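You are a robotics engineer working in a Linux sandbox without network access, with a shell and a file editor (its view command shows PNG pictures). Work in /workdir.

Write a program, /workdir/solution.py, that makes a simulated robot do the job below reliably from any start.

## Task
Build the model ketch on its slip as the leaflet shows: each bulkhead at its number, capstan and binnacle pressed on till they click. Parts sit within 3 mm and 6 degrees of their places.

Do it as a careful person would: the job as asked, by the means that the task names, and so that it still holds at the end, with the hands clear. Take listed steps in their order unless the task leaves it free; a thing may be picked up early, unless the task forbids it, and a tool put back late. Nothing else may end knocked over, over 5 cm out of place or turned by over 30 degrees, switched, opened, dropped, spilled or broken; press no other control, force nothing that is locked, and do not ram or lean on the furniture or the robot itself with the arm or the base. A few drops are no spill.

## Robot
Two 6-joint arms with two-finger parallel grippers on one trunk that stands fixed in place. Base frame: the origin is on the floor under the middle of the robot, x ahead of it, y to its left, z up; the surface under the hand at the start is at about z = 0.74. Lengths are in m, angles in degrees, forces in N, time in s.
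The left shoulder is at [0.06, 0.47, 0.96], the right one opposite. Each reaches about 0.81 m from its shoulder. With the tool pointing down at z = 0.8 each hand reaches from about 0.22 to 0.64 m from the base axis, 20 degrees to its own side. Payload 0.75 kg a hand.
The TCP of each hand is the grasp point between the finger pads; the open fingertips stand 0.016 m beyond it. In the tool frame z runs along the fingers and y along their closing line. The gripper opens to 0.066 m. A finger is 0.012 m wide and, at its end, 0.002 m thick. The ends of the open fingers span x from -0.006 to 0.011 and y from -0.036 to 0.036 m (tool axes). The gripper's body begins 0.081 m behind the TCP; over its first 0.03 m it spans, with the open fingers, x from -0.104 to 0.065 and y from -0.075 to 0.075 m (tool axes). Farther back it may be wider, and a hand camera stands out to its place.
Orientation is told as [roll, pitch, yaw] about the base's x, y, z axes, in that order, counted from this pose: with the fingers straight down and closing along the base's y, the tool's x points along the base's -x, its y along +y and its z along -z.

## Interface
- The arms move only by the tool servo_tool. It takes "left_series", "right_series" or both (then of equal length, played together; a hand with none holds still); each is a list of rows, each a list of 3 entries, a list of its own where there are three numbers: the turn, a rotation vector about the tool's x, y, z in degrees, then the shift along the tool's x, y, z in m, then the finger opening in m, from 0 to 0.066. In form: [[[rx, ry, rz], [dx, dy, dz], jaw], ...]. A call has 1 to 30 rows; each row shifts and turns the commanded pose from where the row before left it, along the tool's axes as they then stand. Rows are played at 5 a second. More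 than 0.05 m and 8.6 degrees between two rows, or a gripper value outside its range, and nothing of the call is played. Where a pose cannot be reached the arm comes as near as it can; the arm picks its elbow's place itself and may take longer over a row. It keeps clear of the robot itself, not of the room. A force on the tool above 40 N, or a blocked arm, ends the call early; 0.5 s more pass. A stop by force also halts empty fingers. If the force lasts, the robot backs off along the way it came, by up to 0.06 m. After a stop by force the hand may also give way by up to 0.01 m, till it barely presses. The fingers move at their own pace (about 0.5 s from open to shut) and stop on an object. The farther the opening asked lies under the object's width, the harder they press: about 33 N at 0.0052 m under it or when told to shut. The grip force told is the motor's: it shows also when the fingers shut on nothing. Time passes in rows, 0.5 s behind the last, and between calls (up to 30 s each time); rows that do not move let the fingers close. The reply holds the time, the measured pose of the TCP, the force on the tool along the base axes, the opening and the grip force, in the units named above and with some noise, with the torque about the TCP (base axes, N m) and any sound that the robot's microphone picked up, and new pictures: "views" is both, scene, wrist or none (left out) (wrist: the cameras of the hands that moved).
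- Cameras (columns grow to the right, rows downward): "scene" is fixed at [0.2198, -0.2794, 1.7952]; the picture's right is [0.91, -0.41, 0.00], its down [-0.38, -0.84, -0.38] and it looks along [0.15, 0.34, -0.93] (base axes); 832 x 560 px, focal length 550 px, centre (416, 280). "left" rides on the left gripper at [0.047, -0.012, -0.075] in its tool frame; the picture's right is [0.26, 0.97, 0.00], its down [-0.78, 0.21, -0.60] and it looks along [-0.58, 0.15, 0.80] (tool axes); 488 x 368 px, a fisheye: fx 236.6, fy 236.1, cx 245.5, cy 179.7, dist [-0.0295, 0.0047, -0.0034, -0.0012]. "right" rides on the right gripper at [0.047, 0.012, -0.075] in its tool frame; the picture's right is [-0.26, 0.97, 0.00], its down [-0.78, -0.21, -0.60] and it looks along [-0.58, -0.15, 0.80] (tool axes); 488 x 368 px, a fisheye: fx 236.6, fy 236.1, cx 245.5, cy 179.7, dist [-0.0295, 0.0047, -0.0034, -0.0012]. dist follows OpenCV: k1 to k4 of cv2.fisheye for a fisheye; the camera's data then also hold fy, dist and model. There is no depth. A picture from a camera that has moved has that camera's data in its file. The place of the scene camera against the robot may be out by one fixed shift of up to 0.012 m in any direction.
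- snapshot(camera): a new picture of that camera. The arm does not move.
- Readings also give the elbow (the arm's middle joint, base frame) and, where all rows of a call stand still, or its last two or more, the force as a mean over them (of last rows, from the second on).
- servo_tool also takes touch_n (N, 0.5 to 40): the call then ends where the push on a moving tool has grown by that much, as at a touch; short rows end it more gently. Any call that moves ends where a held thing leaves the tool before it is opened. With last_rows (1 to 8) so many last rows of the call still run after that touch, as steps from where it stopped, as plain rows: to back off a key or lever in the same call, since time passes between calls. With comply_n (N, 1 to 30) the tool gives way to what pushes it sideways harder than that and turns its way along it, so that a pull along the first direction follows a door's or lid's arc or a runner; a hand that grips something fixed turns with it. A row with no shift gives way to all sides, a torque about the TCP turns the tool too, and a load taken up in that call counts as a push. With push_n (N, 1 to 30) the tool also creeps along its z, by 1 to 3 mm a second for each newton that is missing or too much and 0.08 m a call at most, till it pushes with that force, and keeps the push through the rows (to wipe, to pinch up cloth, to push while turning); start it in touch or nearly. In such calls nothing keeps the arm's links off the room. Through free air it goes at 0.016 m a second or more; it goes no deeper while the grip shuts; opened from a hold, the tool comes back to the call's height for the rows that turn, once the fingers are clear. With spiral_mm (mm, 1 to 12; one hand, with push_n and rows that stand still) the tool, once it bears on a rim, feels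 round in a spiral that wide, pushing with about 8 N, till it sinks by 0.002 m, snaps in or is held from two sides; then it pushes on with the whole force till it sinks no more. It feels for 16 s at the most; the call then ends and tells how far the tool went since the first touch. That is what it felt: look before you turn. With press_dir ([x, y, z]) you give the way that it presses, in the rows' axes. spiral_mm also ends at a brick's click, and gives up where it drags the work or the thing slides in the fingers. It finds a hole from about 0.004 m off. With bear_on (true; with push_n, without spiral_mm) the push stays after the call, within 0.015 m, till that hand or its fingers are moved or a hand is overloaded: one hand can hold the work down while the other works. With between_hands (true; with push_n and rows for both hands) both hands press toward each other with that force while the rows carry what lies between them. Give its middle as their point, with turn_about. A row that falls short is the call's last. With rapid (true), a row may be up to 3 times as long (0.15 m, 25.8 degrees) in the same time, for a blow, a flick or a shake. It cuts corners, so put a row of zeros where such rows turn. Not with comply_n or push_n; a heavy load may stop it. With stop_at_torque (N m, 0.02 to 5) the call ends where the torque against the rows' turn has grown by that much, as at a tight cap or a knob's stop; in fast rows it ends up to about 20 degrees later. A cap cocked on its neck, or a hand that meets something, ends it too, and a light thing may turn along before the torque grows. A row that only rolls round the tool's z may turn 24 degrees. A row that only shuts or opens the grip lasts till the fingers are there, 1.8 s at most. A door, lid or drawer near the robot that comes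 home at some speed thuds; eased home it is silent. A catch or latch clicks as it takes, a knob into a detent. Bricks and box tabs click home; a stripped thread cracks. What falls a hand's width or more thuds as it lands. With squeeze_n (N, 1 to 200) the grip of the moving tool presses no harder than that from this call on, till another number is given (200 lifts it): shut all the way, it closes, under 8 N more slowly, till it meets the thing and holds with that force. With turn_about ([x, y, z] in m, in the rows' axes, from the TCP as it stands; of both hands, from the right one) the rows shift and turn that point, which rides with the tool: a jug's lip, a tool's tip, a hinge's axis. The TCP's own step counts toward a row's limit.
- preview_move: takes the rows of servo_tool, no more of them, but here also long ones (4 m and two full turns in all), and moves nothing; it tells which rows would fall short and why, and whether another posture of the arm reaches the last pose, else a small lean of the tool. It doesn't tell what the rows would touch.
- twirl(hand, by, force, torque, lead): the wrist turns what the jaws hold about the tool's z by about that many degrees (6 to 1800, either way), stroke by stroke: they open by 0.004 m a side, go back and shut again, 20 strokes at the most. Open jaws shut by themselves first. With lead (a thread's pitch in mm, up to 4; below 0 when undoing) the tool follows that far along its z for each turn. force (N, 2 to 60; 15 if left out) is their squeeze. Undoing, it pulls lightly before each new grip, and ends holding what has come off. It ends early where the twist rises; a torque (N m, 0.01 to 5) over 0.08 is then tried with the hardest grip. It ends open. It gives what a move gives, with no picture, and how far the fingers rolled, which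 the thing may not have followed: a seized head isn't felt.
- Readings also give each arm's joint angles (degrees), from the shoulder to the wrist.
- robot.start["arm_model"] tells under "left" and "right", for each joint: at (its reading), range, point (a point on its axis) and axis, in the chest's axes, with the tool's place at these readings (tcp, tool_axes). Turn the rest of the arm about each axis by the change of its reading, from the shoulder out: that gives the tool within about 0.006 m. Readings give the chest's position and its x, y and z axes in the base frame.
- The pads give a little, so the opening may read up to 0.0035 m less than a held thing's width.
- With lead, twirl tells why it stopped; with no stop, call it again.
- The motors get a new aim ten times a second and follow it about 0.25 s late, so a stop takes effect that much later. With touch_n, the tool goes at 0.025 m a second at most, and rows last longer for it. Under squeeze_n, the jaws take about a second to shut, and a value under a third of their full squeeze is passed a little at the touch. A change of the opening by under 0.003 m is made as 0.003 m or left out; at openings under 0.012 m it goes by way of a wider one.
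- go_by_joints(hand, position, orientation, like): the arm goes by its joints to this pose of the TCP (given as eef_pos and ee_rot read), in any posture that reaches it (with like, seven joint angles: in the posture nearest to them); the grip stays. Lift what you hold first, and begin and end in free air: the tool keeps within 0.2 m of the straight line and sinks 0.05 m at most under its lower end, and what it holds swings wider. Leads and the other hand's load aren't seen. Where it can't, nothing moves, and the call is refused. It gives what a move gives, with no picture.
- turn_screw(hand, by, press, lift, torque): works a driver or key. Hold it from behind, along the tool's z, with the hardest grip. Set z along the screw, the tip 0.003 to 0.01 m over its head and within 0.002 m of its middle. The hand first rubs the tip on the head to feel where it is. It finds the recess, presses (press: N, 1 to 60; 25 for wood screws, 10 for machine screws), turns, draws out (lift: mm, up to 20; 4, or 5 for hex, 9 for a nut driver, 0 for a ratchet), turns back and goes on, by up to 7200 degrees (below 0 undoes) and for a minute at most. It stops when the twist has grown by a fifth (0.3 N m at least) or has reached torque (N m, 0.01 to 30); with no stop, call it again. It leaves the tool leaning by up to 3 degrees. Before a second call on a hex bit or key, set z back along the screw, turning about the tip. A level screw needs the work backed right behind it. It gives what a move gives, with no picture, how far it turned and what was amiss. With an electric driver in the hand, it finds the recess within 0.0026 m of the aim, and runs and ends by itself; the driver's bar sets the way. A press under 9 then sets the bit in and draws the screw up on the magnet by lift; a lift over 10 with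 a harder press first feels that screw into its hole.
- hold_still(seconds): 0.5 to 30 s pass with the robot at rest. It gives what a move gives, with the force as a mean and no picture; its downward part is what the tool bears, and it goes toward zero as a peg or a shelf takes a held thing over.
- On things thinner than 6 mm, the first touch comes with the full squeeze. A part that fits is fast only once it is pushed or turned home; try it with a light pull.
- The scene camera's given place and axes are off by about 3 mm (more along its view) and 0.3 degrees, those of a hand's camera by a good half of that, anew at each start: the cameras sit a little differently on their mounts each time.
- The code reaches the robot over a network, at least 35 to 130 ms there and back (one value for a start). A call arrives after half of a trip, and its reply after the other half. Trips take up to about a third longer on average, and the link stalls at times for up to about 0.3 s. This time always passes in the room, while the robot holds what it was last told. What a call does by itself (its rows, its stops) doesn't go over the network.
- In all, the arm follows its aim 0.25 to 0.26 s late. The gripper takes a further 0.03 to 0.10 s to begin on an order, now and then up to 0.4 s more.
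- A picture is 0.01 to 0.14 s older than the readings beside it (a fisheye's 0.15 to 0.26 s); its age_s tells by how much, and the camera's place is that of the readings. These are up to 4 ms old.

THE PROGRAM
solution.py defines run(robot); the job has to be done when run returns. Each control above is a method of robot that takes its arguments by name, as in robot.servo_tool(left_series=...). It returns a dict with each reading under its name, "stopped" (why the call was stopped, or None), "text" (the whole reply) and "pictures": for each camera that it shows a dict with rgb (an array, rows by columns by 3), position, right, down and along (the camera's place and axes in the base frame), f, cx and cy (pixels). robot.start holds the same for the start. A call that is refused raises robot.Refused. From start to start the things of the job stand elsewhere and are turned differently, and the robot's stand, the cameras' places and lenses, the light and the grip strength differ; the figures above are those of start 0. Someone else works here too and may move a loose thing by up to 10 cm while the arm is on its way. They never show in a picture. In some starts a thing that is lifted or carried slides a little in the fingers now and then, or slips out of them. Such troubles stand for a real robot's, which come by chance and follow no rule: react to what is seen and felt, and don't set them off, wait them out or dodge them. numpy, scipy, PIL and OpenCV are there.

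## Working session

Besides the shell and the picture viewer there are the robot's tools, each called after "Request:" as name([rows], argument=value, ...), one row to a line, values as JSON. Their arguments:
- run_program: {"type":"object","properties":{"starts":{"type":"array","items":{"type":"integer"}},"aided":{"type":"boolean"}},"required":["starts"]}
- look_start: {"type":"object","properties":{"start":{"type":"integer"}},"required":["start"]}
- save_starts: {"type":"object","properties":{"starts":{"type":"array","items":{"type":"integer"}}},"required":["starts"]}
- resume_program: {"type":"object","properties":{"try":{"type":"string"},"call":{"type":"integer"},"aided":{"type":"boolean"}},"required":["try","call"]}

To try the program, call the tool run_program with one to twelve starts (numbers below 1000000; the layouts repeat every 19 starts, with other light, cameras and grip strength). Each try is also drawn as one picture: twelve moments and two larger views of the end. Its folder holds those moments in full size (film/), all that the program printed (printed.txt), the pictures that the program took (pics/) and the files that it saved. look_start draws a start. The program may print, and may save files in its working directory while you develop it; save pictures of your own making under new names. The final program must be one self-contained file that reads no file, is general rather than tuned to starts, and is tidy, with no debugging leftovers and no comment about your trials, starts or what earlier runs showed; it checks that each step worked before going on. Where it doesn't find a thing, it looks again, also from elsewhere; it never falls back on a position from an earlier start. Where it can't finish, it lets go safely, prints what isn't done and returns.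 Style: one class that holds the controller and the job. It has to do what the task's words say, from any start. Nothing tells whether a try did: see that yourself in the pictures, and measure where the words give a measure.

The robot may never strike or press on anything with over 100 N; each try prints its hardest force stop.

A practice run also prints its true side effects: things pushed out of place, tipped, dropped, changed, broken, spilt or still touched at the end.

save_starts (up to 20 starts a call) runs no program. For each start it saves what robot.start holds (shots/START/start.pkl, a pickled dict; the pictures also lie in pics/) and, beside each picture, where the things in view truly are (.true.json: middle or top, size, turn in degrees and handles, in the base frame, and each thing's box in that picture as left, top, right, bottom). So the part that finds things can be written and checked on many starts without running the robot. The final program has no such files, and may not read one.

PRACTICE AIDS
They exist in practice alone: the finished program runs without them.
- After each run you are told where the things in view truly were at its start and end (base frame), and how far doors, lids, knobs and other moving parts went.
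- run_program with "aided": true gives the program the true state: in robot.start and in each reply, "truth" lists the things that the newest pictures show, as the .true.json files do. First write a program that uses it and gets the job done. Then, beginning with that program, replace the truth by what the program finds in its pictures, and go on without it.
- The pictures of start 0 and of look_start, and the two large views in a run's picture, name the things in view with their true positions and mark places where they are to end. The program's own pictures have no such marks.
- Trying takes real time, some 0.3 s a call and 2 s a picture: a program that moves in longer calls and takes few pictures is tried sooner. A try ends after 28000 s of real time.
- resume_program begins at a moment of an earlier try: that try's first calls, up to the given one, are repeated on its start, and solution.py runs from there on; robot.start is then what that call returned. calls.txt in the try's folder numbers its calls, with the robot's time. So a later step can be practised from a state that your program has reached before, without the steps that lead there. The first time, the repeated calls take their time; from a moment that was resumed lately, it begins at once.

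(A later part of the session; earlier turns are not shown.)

View /workdir/runs/036_start222/film/08_1051s.png

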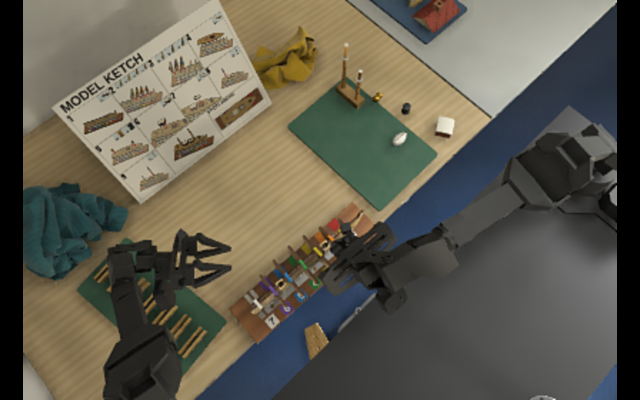

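```bash
cd /workdir && wc -l src/* && cat src/plan.py
```

```text
   113 src/arm.py
   245 src/find.py
   116 src/fit.py
   354 src/geo.py
   417 src/job.py
   246 src/kit.py
   257 src/move.py
   267 src/plan.py
   197 src/seek.py
   166 src/world.py
  2378 total

    # ------------------------------------------------------------ choosing grasps

    @staticmethod
    def reach_costs(arm, tools, lift, fine=False):
        """How awkward poses of the tool are for the arm, there and lifted; fine work wants a well bent elbow."""
        lifted = tools.copy()
        lifted[..., 2, 3] += lift
        q = solve_joints(arm.shoulder, np.array([tools, lifted])) - arm.errors.sum(0)
        room = joint_room(q).min(0)
        costs = 2.5 * np.exp(-np.abs(room) / (10 * DEG)) + fine * np.exp(3.5 - q[0, ..., 2] / (15 * DEG))
        return np.where((room > 0) & (tools[..., 2, 2] < 1.1 - fine), costs, np.inf)

    @staticmethod
    def opening(tool, width, obstacles):
        """How far to open the fingers for coming down to a pose, and the gap that this leaves."""
        ways = []
        for opening in min(width + 0.014, WIDEST), width + 0.008:
            gap = 7 * MM
            for height in (0, 0.015, 0.032, 0.05):
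                gap = clearance(hand_bodies(shifted(tool, Z * height), opening), obstacles, gap, MM) if gap > MM else 0
            ways.append((gap, opening))
            if gap > 2.5 * MM:
                break
        gap, opening = max(ways)
        return opening, gap

    def gap_cost(self, arm, tool, width, obstacles):
        """How tight it is for the open hand to come down to a pose."""
        opening, gap = self.opening(tool, width, obstacles)
        if gap <= MM or clearance([(HAND[3], arm_frames(arm.shoulder, solve_joints(arm.shoulder, tool)).forearm)], obstacles, 0.01) < 0.01:
            return np.inf
        return 1.4 * np.exp((MM - gap) / (1.5 * MM)) + (opening < width + 0.01)

    def options(self, thing, at, lift, but=(), fine=False):
        """The grasps of a thing at a pose: how awkward they are (by arm, turn and grasp) and how tight."""
        arms, tools = list(self.arms.values()), at @ thing.grasps.poses
        obstacles = self.obstacles(thing, *but) + [(thing.solid, at)]

        @lru_cache(maxsize=None)
        def tightness(a, turned, k):
            return self.gap_cost(arms[a], tools[turned, k], thing.grasps.widths[k], obstacles)

        return Record(arms=arms, reach=np.array([self.reach_costs(arm, tools, lift, fine) for arm in arms]), tightness=tightness)

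    def pick_options(self, part):
        return self.options(part, self.place(part), 0.07)

    def seat_options(self, part):
        return self.options(part, self.seat(part), part.entry + 0.04, fine=True)

    @staticmethod
    def best_turns(options):
        """For each arm and grasp, the cost of its best turn."""
        count, _, grasps = options.reach.shape
        return np.array([[cheapest(options.reach[a, :, k], lambda turned: options.tightness(a, turned, k))[1]
                          for k in range(grasps)] for a in range(count)])

    def seat(self, part):
        """Where a part belongs."""
        host = self.things[part.host]
        return (self.place(host) if host.host is None or host.parent is self.slip else self.seat(host)) @ part.seat

    def plan_carry(self, part):
        """The arm, turn and grasp that bring a part from where it is to its seat, and what that costs."""
        here, there = self.pick_options(part), self.seat_options(part)
        index, cost = cheapest(here.reach[:, :, None] + there.reach[:, None] + part.grasps.costs,
                               lambda a, t1, t2, k: here.tightness(a, t1, k) + there.tightness(a, t2, k))
        return index and (here.arms[index[0]], index[1], index[3]), cost

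    def plan_pick(self, part):
        """The arm, turn and grasp that get hold of a part, if need be askew by a pose of the tool; and what that costs."""
        random = np.random.default_rng(part.picks)
        steps = random.uniform(-1, 1, (80, 6)) * (3 * MM, 0, 3 * MM, 35 * DEG, 8 * DEG, 48 * DEG) * np.linspace(0, 1, 80)[:, None] ** 0.3
        skews = np.array([PADS @ nudged(np.eye(4), step) @ inverse(PADS) for step in steps])
        arms, at = list(self.arms.values()), self.place(part)
        tools, obstacles = at @ part.grasps.poses, self.obstacles(part) + [(part.solid, at)]
        turned, k = np.nonzero((tools[..., 2, 2] < -0.3) & (np.abs(tools[..., 2, 1]) < 0.6))
        tools = tools[turned, k][:, None] @ skews
        costs = 0.3 * part.grasps.costs[k][:, None] + 1.5 * steps.any(1) + np.linalg.norm(steps * (300, 0, 300, 6, 4, 4), axis=1)
        index, cost = cheapest(np.array([self.reach_costs(arm, tools, 0.07) for arm in arms]) + costs,
                               lambda a, g, s: self.gap_cost(arms[a], tools[g, s], part.grasps.widths[k[g]], obstacles))
        return index and (arms[index[0]], turned[index[1]], k[index[1]], skews[index[2]]), cost

    def plan_fit(self, arm, part):
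        """The turn in which a held part is best fitted, or None."""
        tools, obstacles = self.seat(part) @ part.turns @ inverse(part.local), self.obstacles()
        index, _ = cheapest(self.reach_costs(arm, tools, part.entry + 0.04, True),
                            lambda turned: self.gap_cost(arm, tools[turned], arm.width, obstacles))
        return index and part.turns[index]

    def plan_press(self, part):
        """The arm, and the pose of its tool in a part's frame, with which the shut fingers' tips bear on the part's top."""
        arms, obstacles, tilts = list(self.arms.values()), self.obstacles(part), np.arange(-60, 61, 15) * DEG
        tips = np.array([[pose(part.top, turn(Z * yaw) @ FINGERS_DOWN @ turn(Y * tilt))
                          @ pose(-Z * FINGERTIP - X * (1.5 - 3.5 * np.sign(tilt)) * MM) for tilt in tilts]
                         for yaw in np.arange(0, 360, 20) * DEG])
        tools = self.place(part) @ tips
        index, _ = cheapest(np.array([self.reach_costs(arm, tools, 0.05, True) for arm in arms]) + 2 * np.abs(tilts),
                            lambda a, *k: self.gap_cost(arms[a], tools[k], 0, obstacles))
        if index is None:
            raise LookupError(f'no way to press the {part.name}')
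        return arms[index[0]], tips[index[1:]]

    def on_bench(self, points, margin):
        """Which points lie so far inside the bench's edges."""
        return (np.abs(apply(inverse(self.place(self.bench)), points)[..., :2]) < np.subtract((0.396, 0.596), margin)).all(-1)

    def fit_costs(self, part):
        """For each arm and grasp, how awkward it is to fit a part that is held so."""
        return self.best_turns(self.seat_options(part)) + part.grasps.costs

    def plan_detour(self, arm, part, grip, width):
        """How to go on with a part that cannot be fitted as it is held at grip: a method with its arguments, or None."""
        usable = self.fit_costs(part)
        goal, cost = self.plan_relay(arm, part, grip, width, usable)
        meeting, other_cost = self.plan_handover(arm, part, grip, width, usable[int(arm.name == 'left')])
        if other_cost < cost:
            return self.hand_over, arm, part, *meeting
        return (self.put_down, arm, part, goal) if cost < 20 else None

    def plan_handover(self, giver, part, grip, width, usable):
        """Where to hold out a part, and the turn and grasp with which the other hand takes it; and what that costs."""
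        taker, holding = self.other(giver), hand_bodies(grip, min(width + 0.014, WIDEST))
        fingers, costs = part.grasps.poses, np.tile(usable, (len(part.turns), 1))
        for turned, k in zip(*np.nonzero(np.isfinite(costs))):
            way = [hand_bodies(fingers[turned, k] @ pose(-Z * back), min(part.grasps.widths[k] + 0.014, WIDEST)) for back in (0, 0.02, 0.04)]
            gap = clearance(sum(way, []), holding, 0.012, 3 * MM)
            free = gap > 3 * MM and clearance(sum(way, []), [(part.solid, np.eye(4))], MM, MM) >= MM
            costs[turned, k] += np.exp((5 * MM - gap) / (2 * MM)) if free else np.inf
        turned, k = np.unravel_index(np.argsort(costs, axis=None)[:30], costs.shape)
        random = np.random.default_rng(0)
        holds = np.tile(np.eye(4), (12000, 1, 1))
        holds[:, :3, :3] = Rotation.random(len(holds), random).as_matrix()
        holds[:, :3, 3] = random.uniform((0.26, -0.15, 0.92), (0.46, 0.15, 1.08), (len(holds), 3))
        giving = self.reach_costs(giver, holds @ grip, 0)
        holds, giving = holds[giving < 1.5], giving[giving < 1.5]
        taking = [self.reach_costs(taker, holds[:, None] @ fingers[turned, k] @ pose(-Z * back), 0) for back in (0, 0.09)]
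        obstacles = self.obstacles(part)

        def crowding(h, g):
            tools = holds[h] @ grip, holds[h] @ fingers[turned[g], k[g]] @ pose(-Z * 0.09)
            first, second = [self.bodies(arm, solve_joints(arm.shoulder, tool), WIDEST) for arm, tool in zip((giver, taker), tools)]
            return 0 if min(clearance(first + second, obstacles, 0.05), clearance(first, second, 0.05) + 0.01) >= 0.045 else np.inf

        total = giving[:, None] + np.maximum(*taking) + costs[turned, k]
        index, cost = cheapest(np.where(total < total.min(initial=20) + 1.5, total, np.inf), crowding)
        return index and (holds[index[0]], turned[index[1]], k[index[1]]), cost

    def plan_relay(self, arm, part, grip, width, usable):
        """Where to put down a part that is held at grip, if possible so that it can be taken again in a way that fits;
        and what that costs, which is 20 or more where it cannot."""
        obstacles, table = self.obstacles(part), [(self.bench.solid, self.place(self.bench))]
        spots = [p for x in np.arange(0.22, 0.56, 0.03) for y in np.arange(-0.56, 0.57, 0.04) for p in [np.array([x, y, TABLE])]]
        spots += [apply(self.place(self.board), (x, y, MAT * MM)) for x in (-0.1, -0.05, 0, 0.05) for y in (0, 0.03, 0.06)]
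        room = min(part.solid.radius, 0.035) + 0.02
        ball = solid(lathe([(room / MM, 2), (room / MM, 40)], count=8).blocks, 0.01)
        spots = [p for p in spots if self.on_bench(p, room) and clearance([(ball, pose(p))], obstacles, MM, MM) >= MM]
        spots = np.array([flat_pose(*p, yaw) for p in spots[::len(spots) // 40 + 1] for yaw in np.arange(0, 360, 30) * DEG])
        lying = [stance for stance in part.stances if apply(stance, part.solid.centre)[2] < 0.02]
        places, costs = [], []
        for stance in (lying + list(stances(part.shape, [-self.place(part)[2, :3]]))) * bool(len(spots)):
            tools = spots[0] @ stance @ part.grasps.poses
            turned, k = np.nonzero((tools[..., 2, 2] < -0.5) & (np.abs(tools[..., 2, 1]) < 0.2) & np.isfinite(usable).any(0))
            gaps = np.array([self.gap_cost(arm, tools[i, j], part.grasps.widths[j], table) for i, j in zip(turned, k)])
            again = spots[:, None] @ stance @ part.grasps.poses[turned, k]
            onward = [self.reach_costs(a, again, 0.07) + gaps + cost[k] for a, cost in zip(self.arms.values(), usable)]
            onward = np.min(onward, axis=(0, 2), initial=20) if len(places) < len(lying) else 25
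            places.append(spots @ stance)
            costs.append(self.reach_costs(arm, places[-1] @ grip, 0.07) + onward)

        def tightness(s, k):
            borne = self.on_bench(apply(places[s][k], (part.solid.points + part.solid.centre) / 2), 0.01).all()
            clear = borne and clearance([(part.solid, shifted(places[s][k], Z * 0.015))], obstacles, 0.012) >= 0.012
            return self.gap_cost(arm, places[s][k] @ grip, width, obstacles) if clear else np.inf

        index, cost = cheapest(np.array(costs), tightness)
        return index and places[index[0]][index[1]], cost

    # ------------------------------------------------------------ choosing where a base should stand

    def plan_drag(self, base, goal):
        """The arm and grasp that drag a base to the goal, or None. The base may follow only half of the hand's turn."""
        start, riders = self.place(base), self.riders(base)
        step = difference(goal, start)
        path = np.array([nudged(start, step * share) for share in np.linspace(0, 1, 5)])
        others = self.obstacles(base, self.bench, *riders)
        lagging = [nudged(start, step * (1, 1, 1, 1, 1, 0.5) * share) for share in (0.5, 1)]
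        if not keeps_clear(base.solid, path, others, 0.01) or not keeps_clear(base.solid, [start] + lagging, others, 0):
            return None
        here = self.options(base, start, 0.05)
        there = self.options(base, goal, 0.05, riders)
        along = np.array([self.reach_costs(arm, path[:, None, None] @ base.grasps.poses, 0.05).max(0) for arm in here.arms])
        index, _ = cheapest(along + base.grasps.costs, lambda *index: here.tightness(*index) + there.tightness(*index))
        return index and (here.arms[index[0]], *index[1:])

    def plan_tow(self, goal):
        """The arm and the grasp at an end of the slip that bring it nearest to the goal, and its poses on the way; or None.
        The slip turns as friction makes it. The stern goes first, for the hand needs more room there."""
        arms, grips, start = list(self.arms.values()), slip_ends(), self.place(self.slip)
        load = [self.slip] + self.riders(self.slip)
        others, things, obstacles = self.obstacles(*load), self.obstacles(self.bench, *load), self.obstacles()
        paths = np.array([[[start @ np.linalg.matrix_power(flat_pose(x, y, 0, grip[0, 3] * y / 0.16 ** 2), k) for k in range(12)]
                           for x, y in circle(0, 0, 0.015, 12)] for grip in grips])
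        tools, misses = paths @ grips[:, None, None], np.reshape([astray(T, goal) for T in paths.reshape(-1, 4, 4)], paths.shape[:3])
        costs = np.maximum.accumulate([self.reach_costs(arm, tools, 0.04) for arm in arms], -1)
        costs += 100 * misses + 15 * grips[:, 0, 3, None, None]

        @lru_cache(maxsize=None)
        def free(g, way, k):
            if k == 0:
                return clearance([body for back in (0, 0.02, 0.04, 0.06) for body in hand_bodies(tools[g, 0, 0] @ pose(-Z * back), 0.022)],
                                 obstacles, 3 * MM) >= 3 * MM
            return (free(g, way * (k > 1), k - 1) and keeps_clear(self.slip.solid, [start, paths[g, way, k]], things, 0.011)
                    and clearance(hand_bodies(tools[g, way, k], 0.022), others, 8 * MM) >= 8 * MM)

        index, _ = cheapest(np.where(misses < astray(start, goal) - 5 * MM, costs, np.inf), lambda _, *way: 0 if free(*way) else np.inf)
        return index and (arms[index[0]], grips[index[1]], paths[index[1:3]][1:index[3] + 1])

    def riders(self, base):
        """The things that stand on a base."""
        return [thing for thing in self.known() if thing.parent is base or getattr(thing.parent, 'parent', None) is base]

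    def plan_stand(self, base, needs):
        """A better place for a base, or None. Each need is a list of ways to meet it: an arm, poses of the tool in the
        base's frame, their costs and how far they lift. The first need counts the most."""
        start = self.place(base)
        steps = np.array([(x, y, yaw) for x in np.arange(-0.27, 0.1, 0.03) for y in np.arange(-0.16, 0.17, 0.04)
                          for yaw in np.arange(-60, 61, 15) * DEG]).round(6)
        stands = np.array([nudged(start, np.r_[x, y, 0, 0, 0, yaw]) for x, y, yaw in steps])
        moved = np.linalg.norm(steps * (5, 5, 1), axis=1)
        borne = self.on_bench(stands[:, None, :3, 3] + stands[:, None, :3, 0] * [[-0.12], [0.12]], 0.03).all(1)
        stands, moved = stands[borne | (moved == 0)], moved[borne | (moved == 0)]
        costs = moved + 2.0 * (moved > 0)
        for k, ways in enumerate(needs):
            ways = [np.concatenate([(self.reach_costs(arm, some[:, None] @ tools, lift, base is self.slip) + cost).min(1)
                                    for some in np.array_split(stands, len(stands) // 60 + 1)]) for arm, tools, cost, lift in ways]
            costs += np.min(ways + [np.full(len(stands), 14.0 if k else 100.0)], axis=0)
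        index, _ = cheapest(costs, lambda k: np.inf if moved[k] and not self.plan_drag(base, stands[k])
                            else 8 * (base is self.slip and not self.towable(stands[k])))
        return stands[index] if moved[index] else None

    def towable(self, stand):
        """Whether the slip could be towed home from a stand."""
        others = self.obstacles(self.slip, *self.parts)
        return astray(stand, self.slip.home) < 0.03 or any(
            np.isfinite([self.reach_costs(arm, tool, 0.04) for arm in self.arms.values()]).any()
            and clearance(hand_bodies(tool, WIDEST) + hand_bodies(tool @ pose(-Z * 0.06), WIDEST), others, 0.02) >= 0.02
            for tool in (stand @ grip for grip in slip_ends() if grip[0, 3] < 0))

    def seat_needs(self, part):
        """The ways to reach a part's seat, for plan_stand()."""
        picks = np.minimum(self.best_turns(self.pick_options(part)), 6.0) + part.grasps.costs
        seat, ways = inverse(self.place(self.slip)) @ self.seat(part), []
        slant = part.grasps.poses[0, :, 2, 2]
        for arm, costs in zip(self.arms.values(), picks):
            order = np.array([k for k in np.argsort(costs) if slant[k] < -0.3])
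            order = order[np.unique(part.grasps.poses[0, order, :3, :3].round(2), axis=0, return_index=True)[1]]
            ways.append((arm, (seat @ part.grasps.poses[:, order]).reshape(-1, 4, 4), np.tile(costs[order], len(part.turns)),
                         part.entry + 0.04))
        return ways

    def pick_needs(self, part):
        """The ways to reach a part in the rack, for plan_stand()."""
        downward = part.grasps.poses[0, :, 2, 2] < -0.5
        tools = (part.local @ part.grasps.poses[:, downward]).reshape(-1, 4, 4)
        return [(arm, tools, np.tile(part.grasps.costs[downward], len(part.turns)), 0.07) for arm in self.arms.values()]
```

```bash
cd /workdir && cat src/job.py
```

```text
    # ------------------------------------------------------------ taking and releasing

    def take(self, arm, thing, turned, k, skew=np.eye(4)):
        """Grip a thing that stands still. One that is gripped askew is only good for putting down in a better place."""
        thing.local = thing.local @ thing.turns[turned]
        grip, width = thing.grasps.poses[0, k], thing.grasps.widths[k]
        thing.picks += 1
        thing.grasps.costs[k] += 0.3
        goal, obstacles = self.place(thing) @ grip @ skew, self.obstacles()
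        wide = clearance(hand_bodies(shifted(goal, Z * 0.05), WIDEST), obstacles, 0.01) >= 0.01
        self.travel(arm, shifted(goal, Z * 0.05), WIDEST if wide else self.opening(goal, width, obstacles)[0])
        self.confirm(arm, thing)
        goal, askew = self.place(thing) @ grip @ skew, skew[1, 1] < 0.98
        arm.jaw, _ = self.opening(goal, width, self.obstacles())
        self.glide(arm, shifted(goal, Z * 0.04), shifted(goal, Z * 0.016), pace=0.008)
        if not self.lower(arm, arm, goal, 0, 7 * MM, 4 * MM, 0.7) and self.height(arm, goal) > 2.5 * MM:
            thing.lost = True
            raise RuntimeError(f'the fingers landed on something by the {thing.name}')
        self.ease(arm)
        self.grip(arm, thing, grip, width, 0.012 * askew)
        thing.snags = SNAGS * askew

    def grip(self, arm, thing, grip, width, doubt=0):
        thing.touched, thing.grip = True, grip
        self.set_jaw(arm, 0.0)
        if not -4.5 * MM - doubt < arm.width - width < 2.5 * MM + doubt:
            thing.lost = True
            raise RuntimeError(f'the fingers missed the {thing.name}')

    def confirm(self, arm, thing):
        """Look whether a thing is still where it was."""
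        root, view = self.root(thing), self.snap(arm.camera)
        board_gone = root.host is not None and self.observe(view, self.board)['board'] is False
        for shift, angle in ((1.5 * MM, 0.7 * DEG), (8 * MM, 5 * DEG)):
            self.loosen(root, (shift, shift, 0), (0, 0, angle))
            self.loosen(thing, 0.15 * shift, 0.15 * angle)
            if self.shows(view, thing) is not False:
                return
        (thing if root is thing or self.shows(view, root) else root).lost = True
        self.board.lost |= board_gone
        raise RuntimeError(f'the {thing.name} is not where it was')

    def pinch(self, arm, part):
        """Hang a part on the hand that grips it. The fingers square it up and centre it; along them it lies as it may."""
        slide = inverse(self.place(arm) @ PADS) @ self.place(part) @ part.grip @ PADS
        slide = pose(slide[:3, 3] * (1, 0, 1), turn(Y * difference(slide, np.eye(4))[4]))
        self.put(part, arm, PADS @ slide @ inverse(part.grip @ PADS), *IN_HAND)
        arm.held = part

    def lift(self, arm, part):
        self.pinch(arm, part)
        here, part.pressed, part.clicked = self.place(arm), 0, False
        self.glide(arm, *[shifted(here, Z * height) for height in (0.004, 0.01, 0.018, 0.028, 0.07)], pace=0.014)

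    def let_go(self, arm, parent):
        self.ease(arm)
        part, arm.held = arm.held, None
        self.hang(part, parent, 2 * MM, 3 * DEG)
        self.withdraw(arm)

    def withdraw(self, arm, rises=(0.5, 0, 1)):
        """Open the fingers and draw them back the freest way."""
        here, obstacles = self.place(arm), self.obstacles() + self.bodies(self.other(arm))
        if arm.jaw == 0:
            self.set_jaw(arm, self.opening(here, arm.width + 2 * MM, obstacles)[0])
        ways = [unit(Z * share - here[:3, 2] * (1 - share)) for share in rises]
        way = max(ways, key=lambda way: sum(clearance(hand_bodies(shifted(here, way * s), arm.width), obstacles, 0.012)
                                            for s in (0.008, 0.016, 0.03, 0.05)))
        self.glide(arm, *[shifted(here, way * s) for s in (0.006, 0.016, 0.05)], pace=0.014)

    def put_down(self, arm, part, goal):
        self.travel(arm, shifted(self.tool_for(arm, part, goal), Z * 0.04))
        self.glide(arm, shifted(self.tool_for(arm, part, goal), Z * 0.012))
        self.lower(arm, part, goal, -8 * MM, 6 * MM)
        self.let_go(arm, None)
        part.lost = True

    def hand_over(self, giver, part, hold, turned, k):
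        """Hold a part out and take it with the other hand."""
        taker, grip, width = self.other(giver), part.grasps.poses[turned, k], part.grasps.widths[k]
        self.travel(giver, self.tool_for(giver, part, hold))
        self.travel(taker, self.place(part) @ grip @ pose(-Z * 0.09), WIDEST)
        self.see_held(giver, part, [self.snap(giver.camera), self.snap(taker.camera)])
        if np.linalg.norm(difference(self.place(part), hold) * (1, 1, 1, 0.1, 0.1, 0.1)) > 0.025:
            raise RuntimeError(f'the {part.name} has shifted in the hand')
        taker.jaw, goal = min(width + 0.014, WIDEST), self.place(part) @ grip
        self.glide(taker, goal @ pose(-Z * 0.05), goal @ pose(-Z * 0.022))
        self.reach_in(taker, goal)
        self.grip(taker, part, grip, width)
        self.pinch(taker, part)
        self.loosen(part, MM, 2 * DEG, PADS[:3, 3])
        giver.held = None
        self.withdraw(giver, (0,))

    def drag(self, base, goal):
        """Take a base near its middle and slide it over the bench."""
        plan = self.plan_drag(base, goal)
        if plan is None:
            raise LookupError(f'no way to slide the {base.name}')
        self.take(plan[0], base, *plan[1:])
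        self.slide(plan[0], base, goal)

    def tow(self, arm, grip, path):
        """Take the slip by an end and slide it over the bench."""
        self.travel(arm, self.place(self.slip) @ grip @ pose(-Z * 0.06), WIDEST)
        self.confirm(arm, self.slip)
        arm.jaw, goal = 0.022, self.place(self.slip) @ grip
        self.glide(arm, goal @ pose(-Z * 0.05), goal @ pose(-Z * 0.02), pace=0.008)
        self.reach_in(arm, goal)
        self.grip(arm, self.slip, grip, 6 * MM)
        self.slide(arm, self.slip, *path)

    def slide(self, arm, base, *path):
        grip = inverse(self.place(base)) @ self.place(arm)
        try:
            self.glide(arm, *[T @ grip for T in path], pace=0.008)
        finally:
            moved = self.place(arm) @ inverse(grip)
            self.put(base, None, flat_pose(*moved[:2, 3], TABLE, yaw_of(moved)), (6 * MM, 6 * MM, 0.4 * MM),
                     (0.1 * DEG, 0.1 * DEG, 4 * DEG), self.place(arm)[:3, 3])
        self.withdraw(arm)
        self.set_jaw(arm, WIDEST)
        self.confirm(arm, base)

    # ------------------------------------------------------------ fitting a part

    def watch(self, arm, part, tool):
        """Have the other hand's camera look at a held part and at its seat, from another side than the last time."""
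        point = self.seat(part)[:3, 3] + Z * (part.entry + 0.015)
        helper, things = self.other(arm), [self.things[part.host], part]
        avoid = hand_bodies(shifted(tool, Z * part.entry / 2), WIDEST)
        for sights, ranges in ((part.sights, (0.13, 0.18, 0.25)), ((), (0.13, 0.18, 0.25, 0.32, 0.4))):
            q = self.viewpoint(helper, point, things, sights, ranges, avoid, tool[:3, 1])
            if q is not None:
                self.travel(helper, q, WIDEST)
                part.sights = [self.sight(helper.camera, point)]
                return

    def see_hull(self, *cameras):
        """Take pictures and measure the hull in them; the slip may have been pushed."""
        views, hull = [self.snap(camera) for camera in cameras], [self.slip] + [self.deck] * (self.deck.parent is self.slip)
        for shift, angle in ((MM, 0.5 * DEG), (8 * MM, 4 * DEG)):
            self.loosen(self.slip, (shift, shift, 0), (0, 0, angle))
            if any([any(self.observe(view, *hull).values()) for view in views]):
                return views
        self.slip.lost = True
        raise RuntimeError('the slip is not where it was')

    def see_held(self, arm, part, views):
        """Measure a held part, which may have slid or swung in the fingers."""
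        self.loosen(part, (1.2 * MM, 0.2 * MM, 1.2 * MM), (0.3 * DEG, 2 * DEG, 0.3 * DEG), PADS[:3, 3])
        fits, others = [self.measure(view, part) for view in views], self.shapes(part)
        tracked = any(fit.good for fit in fits) and all(fit.share > 0.7 * part.least or fit.count < 20 for fit in fits)
        tool = self.place(arm)
        kept = fit_shape(views, part.shape, self.place(part), play_of(MM, DEG), others, (3, 2), spacing=2.5)
        slid = any_slide(views, part, tool, part.local, others)
        if tracked and slid.merit < kept.merit + 0.12:
            return
        shows = slid.share > 0.9 * part.least
        self.put(part, arm, inverse(tool) @ slid.pose if shows else part.local, *IN_HAND)
        if not shows or not any([self.measure(view, part).good for view in views]):
            raise RuntimeError(f'the {part.name} does not show in the hand')

    def fit(self, arm, part, turned):
        """Put a held part into its seat and release it."""
        tool = self.tool_for(arm, part, self.seat(part) @ turned)
        self.travel(arm, shifted(tool, Z * (part.entry + 0.036)))
        self.watch(arm, part, tool)
        for attempt in range(5):
            self.see_held(arm, part, self.see_hull(self.other(arm).camera, arm.camera))
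            goal = shifted(self.seat(part) @ turned, aim_off(part.tries))
            error = difference(self.place(part), goal)
            if np.linalg.norm(error[:2]) < (0.9 + 0.4 * attempt) * MM and np.linalg.norm(error[3:]) < 1.5 * DEG and error[2] < part.entry + 7 * MM:
                if self.feel_in(arm, part, goal):
                    break
                part.tries += 1
                self.glide(arm, shifted(self.place(arm), Z * (part.entry + 0.012 - self.height(part, goal))))
            elif self.plan_fit(arm, part) is None:
                return
            elif attempt < 4:
                self.close_in(arm, part, goal, part.entry + 3.5 * MM)
        else:
            raise RuntimeError(f'the {part.name} did not go in')
        self.lower(arm, part, goal, 6 * MM, 10 * MM, 8 * MM, 0)
        self.push_home(arm, part)

    def feel_in(self, arm, part, goal):
        """Lower a part until its seat has caught it; where it lands on a rim, rub it round lightly."""
        self.lower(arm, part, goal, part.entry + 1.5 * MM, 5.5 * MM)
        for _ in range(5):
            if np.linalg.norm(difference(self.place(part), goal)[:2]) > 0.6 * MM and self.height(part, goal) > part.entry:
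                self.step_down(arm, part, goal, 0.2 * MM)
        self.lower(arm, part, goal, part.caught + 0.012, 5.5 * MM, 5 * MM)
        for radius in (2.5 * MM, 4 * MM, None):
            if self.lower(arm, part, goal, part.caught, 5.5 * MM, 2.5 * MM):
                return True
            if radius:
                self.play(arm, [shifted(arm.aim, (x, y, 0)) for x, y in circle(0, 0, radius, 8)] + [arm.aim])
        return False

    def bear_down(self, arm, part, force):
        """Push straight down on a part, harder and harder up to about that force or until it clicks; then stop pushing.
        Tells whether the hand was borne all along."""
        aim, tool = arm.aim, self.place(arm)
        for _ in range(force // 3):
            if part.clicked or self.reply[arm.name + '_wrist_force'][2] > 34 or self.height(arm, tool) < -6 * MM:
                break
            self.press(arm, tool, 3)
        sunk = self.height(arm, tool)
        self.play(arm, [shifted(aim, Z * sunk)], rest=0, stride=8 * MM)
        return sunk > -6 * MM

    def push_home(self, arm, part):
        """Push a held part lightly into its seat and release it."""
        self.lower(arm, part, self.seat(part), -6 * MM, 6 * MM, 4 * MM, 0)
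        self.bear_down(arm, part, 3)
        self.let_go(arm, self.things[part.host])
        self.check_seat(part, self.other(arm).camera, arm.camera)

    def press_on(self, part):
        """Press a part that stands in its seat with the tips of the shut fingers, which cannot slide along it as a grip does."""
        arm, tip = self.plan_press(part)
        self.travel(arm, shifted(self.place(part) @ tip, Z * 0.05), WIDEST)
        self.confirm(arm, part)
        arm.jaw, goal = 0.0, self.place(part) @ tip
        self.glide(arm, shifted(goal, Z * 0.04), shifted(goal, Z * 0.016), pace=0.008)
        self.lower(arm, arm, goal, 3 * MM, 7 * MM, 4 * MM, 0.7)
        if not self.lower(arm, arm, goal, -0.008 - part.caught, 7 * MM, 4 * MM, 0):
            part.pressed += int(self.bear_down(arm, part, 45 if part.clicks else 12))
        self.ease(arm)
        self.withdraw(arm)
        self.set_jaw(arm, WIDEST)
        self.check_seat(part, arm.camera)

    def check_seat(self, part, *cameras):
        """Measure a released part; it may have sunk home or stayed as it was."""
        host, released, views = self.things[part.host], part.local, self.see_hull(*cameras)
        rise = max(released[2, 3] - part.seat[2, 3], 0) / 2
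        home = shifted(part.seat @ self.nearest_turn(part), Z * rise)
        for local, shift, angle in ((home, (0.6 * MM, 0.6 * MM, rise + 1.5 * MM), DEG), (released, 5 * MM, 8 * DEG)):
            self.put(part, host, local, shift, angle)
            if any([self.measure(view, part).good for view in views]):
                return
        part.lost = True

    def nearest_turn(self, part):
        axes = (inverse(self.seat(part)) @ self.place(part))[:3, :3]
        return max(part.turns, key=lambda turned: np.sum(turned[:3, :3] * axes))

    def misfit(self, part):
        """The step from a part's seat to the part."""
        return difference(self.place(part), self.seat(part) @ self.nearest_turn(part)) * (1, 1, 1, 1, 1, len(part.turns) <= 2)

    def caught(self, part):
        step = self.misfit(part)
        return np.linalg.norm(step[:2]) < 2.5 * MM and step[2] < part.caught and np.linalg.norm(step[3:]) < 6 * DEG

    def seated(self, part):
        if part.lost or self.holder(part):
            return False
        step = self.misfit(part)
        home = part.clicked or not part.clicks or part.pressed > 1
        return home and np.linalg.norm(step[:3] * (1, 1, 0.85)) < 2.2 * MM and np.linalg.norm(step[3:]) < 4 * DEG

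    def holder(self, part):
        return next((arm for arm in self.arms.values() if arm.held is part), None)

    # ------------------------------------------------------------ the job

    def make_room(self, part):
        """Draw the rack or the slip within reach for a part and for those that follow it; tells whether one was moved."""
        ahead = self.parts[next(k for k, other in enumerate(self.parts) if other is part):]
        base, stand = self.rack, None
        if part.parent is base and not np.isfinite(self.best_turns(self.pick_options(part))).any():
            stand = self.plan_stand(base, [self.pick_needs(other) for other in ahead if other.parent is base])
        if stand is None and self.deck.parent is not self.slip:
            group = [other for other in ahead if (other.store == 'rack') == (part.store == 'rack') and not other.lost]
            base, stand = self.slip, self.plan_stand(self.slip, [self.seat_needs(other) for other in group])
        if stand is not None:
            self.drag(base, stand)
        return stand is not None

    def seize(self, part):
        """Grip a part, if possible in a way that lets it be fitted; tells with which arm."""
        if len(part.turns) > 2 and abs(self.place(part)[2, 2]) < 0.95:
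            axes = self.place(part)
            part.local = part.local @ flat_pose(0, 0, 0, np.arctan2(axes[2, 1], axes[2, 0]))
        plan, cost = self.plan_carry(part)
        for _ in range(3):
            if self.caught(part) or (cost < 3 and part.name not in ('bulkhead 1', 'deck')) or not self.make_room(part):
                break
            plan, cost = self.plan_carry(part)
        if cost > 6 and not self.caught(part):
            pick, pick_cost = self.plan_pick(part)
            plan = pick if pick_cost + 3 < cost else plan
        if plan is None:
            part.lost = True
            raise LookupError(f'no way to take the {part.name}')
        self.take(plan[0], part, *plan[1:])
        return plan[0]

    def set_aside(self, arm):
        """Put down what a hand holds."""
        part = arm.held
        goal, _ = self.plan_relay(arm, part, inverse(part.local), arm.width, self.fit_costs(part))
        if goal is None:
            raise LookupError(f'no place to put down the {part.name}')
        self.put_down(arm, part, goal)

    def advance(self, part):
        """Do the next thing that brings a part to its seat."""
        lost, arm = [thing for thing in (self.slip, self.rack, self.board, part) if thing.lost], self.holder(part)
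        if lost:
            self.find(lost[0])
        elif self.caught(part) and arm:
            self.push_home(arm, part)
        elif self.caught(part) and part.pressed <= part.clicks:
            self.press_on(part)
        elif arm is None:
            self.lift(self.seize(part), part)
        elif part.snags >= SNAGS:
            self.set_aside(arm)
        elif (turned := self.plan_fit(arm, part)) is not None:
            self.fit(arm, part, turned)
        elif detour := self.plan_detour(arm, part, inverse(part.local), arm.width):
            detour[0](*detour[1:])
        else:
            self.set_aside(arm)

    def recover(self):
        """After a step that failed: note what was dropped, and bring empty hands clear."""
        for arm in self.arms.values():
            if arm.held and arm.width < 2 * MM:
                self.put(arm.held, None, pose((*self.middle(arm.held)[:2], TABLE)), 0.05, 30 * DEG)
                arm.held.lost, arm.held = True, None
            self.ease(arm)
            if not arm.held and clearance(self.bodies(arm), self.obstacles() + self.bodies(self.other(arm)), 0.015) < 0.015:
                self.withdraw(arm)

    def persist(self, thing, done, step, patience=30):
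        """Repeat a step with a thing until it is done, whatever goes wrong on the way; tells whether it is."""
        failed = False
        while patience > 0 and not done(thing):
            patience -= 1
            try:
                if failed:
                    self.recover()
                step(thing)
                failed = False
            except (RuntimeError, LookupError, self.robot.Refused) as trouble:
                print(f'{thing.name}: {trouble}')
                patience -= 12 if isinstance(trouble, LookupError) else 1
                thing.snags, failed = thing.snags + 1, True
        return done(thing)

    def mount(self, part):
        self.task = part
        return self.persist(part, self.seated, self.advance)

    def review(self, parts):
        """Look whether mounted parts are still in their seats."""
        view = None
        for part in (part for part in parts if not self.riders(part)):
            self.loosen(part, 0.7 * MM, 0.7 * DEG)
            with suppress(RuntimeError):
                if not (view and self.shows(view, part)):
                    view = None
                    view = self.look(self.middle(part), [part], ranges=(0.2, 0.26))
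                    if not self.shows(view, part):
                        view = None
                        self.verify(part)

    def assemble(self, parts):
        """Mount parts in their order, until a review finds them all in their seats; tells whether they are."""
        for _ in range(3):
            if not all(self.mount(part) for part in parts):
                return False
            self.review(parts)
            if all(map(self.seated, parts)):
                return True
        return False

    def at_home(self, base):
        return not base.lost and astray(self.place(base), base.home) < 0.03

    def bring_home(self, base):
        """Do the next thing that brings a base back to where it stood; a slip with its deck on can only be towed."""
        if base.lost:
            self.find(base)
        elif self.deck.parent is not base:
            step = difference(base.home, self.place(base))
            goals = (nudged(self.place(base), step * share) for share in (1, 0.9, 0.8, 0.6, 0.4))
            self.drag(base, next((goal for goal in goals if self.plan_drag(base, goal)), base.home))
        elif plan := self.plan_tow(base.home):
            self.tow(*plan)
        else:
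            raise LookupError('no way to tow it back')

    def build(self):
        """Do the job, put the bases back and clear the hands; tells what is not done."""
        arms, bases = self.arms.values(), [self.rack, self.slip]
        if not self.persist(self.bench, lambda _: all(arm.calibrated for arm in arms), lambda _: self.survey(), 14):
            return ['nothing is built']
        if self.assemble(self.parts[:7]):
            self.persist(self.rack, self.at_home, self.bring_home, 13)
            self.assemble(self.parts[7:])
        for arm in arms:
            if arm.held:
                self.persist(arm.held, lambda part: not self.holder(part), lambda part: self.set_aside(self.holder(part)), 4)
        for base in bases + [self.rack]:
            self.persist(base, self.at_home, self.bring_home, 13)
        for arm in arms:
            self.persist(self.bench, lambda _: self.resting(arm), lambda _: self.rest(arm), 4)
        return ([f'the {part.name} is not in its place' for part in self.parts if not self.seated(part)]
                + [f'the {part.name} was not heard to click' for part in self.parts if part.clicks and not part.clicked]
                + [f'the {base.name} is not back where it stood' for base in bases if not self.at_home(base)])
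```

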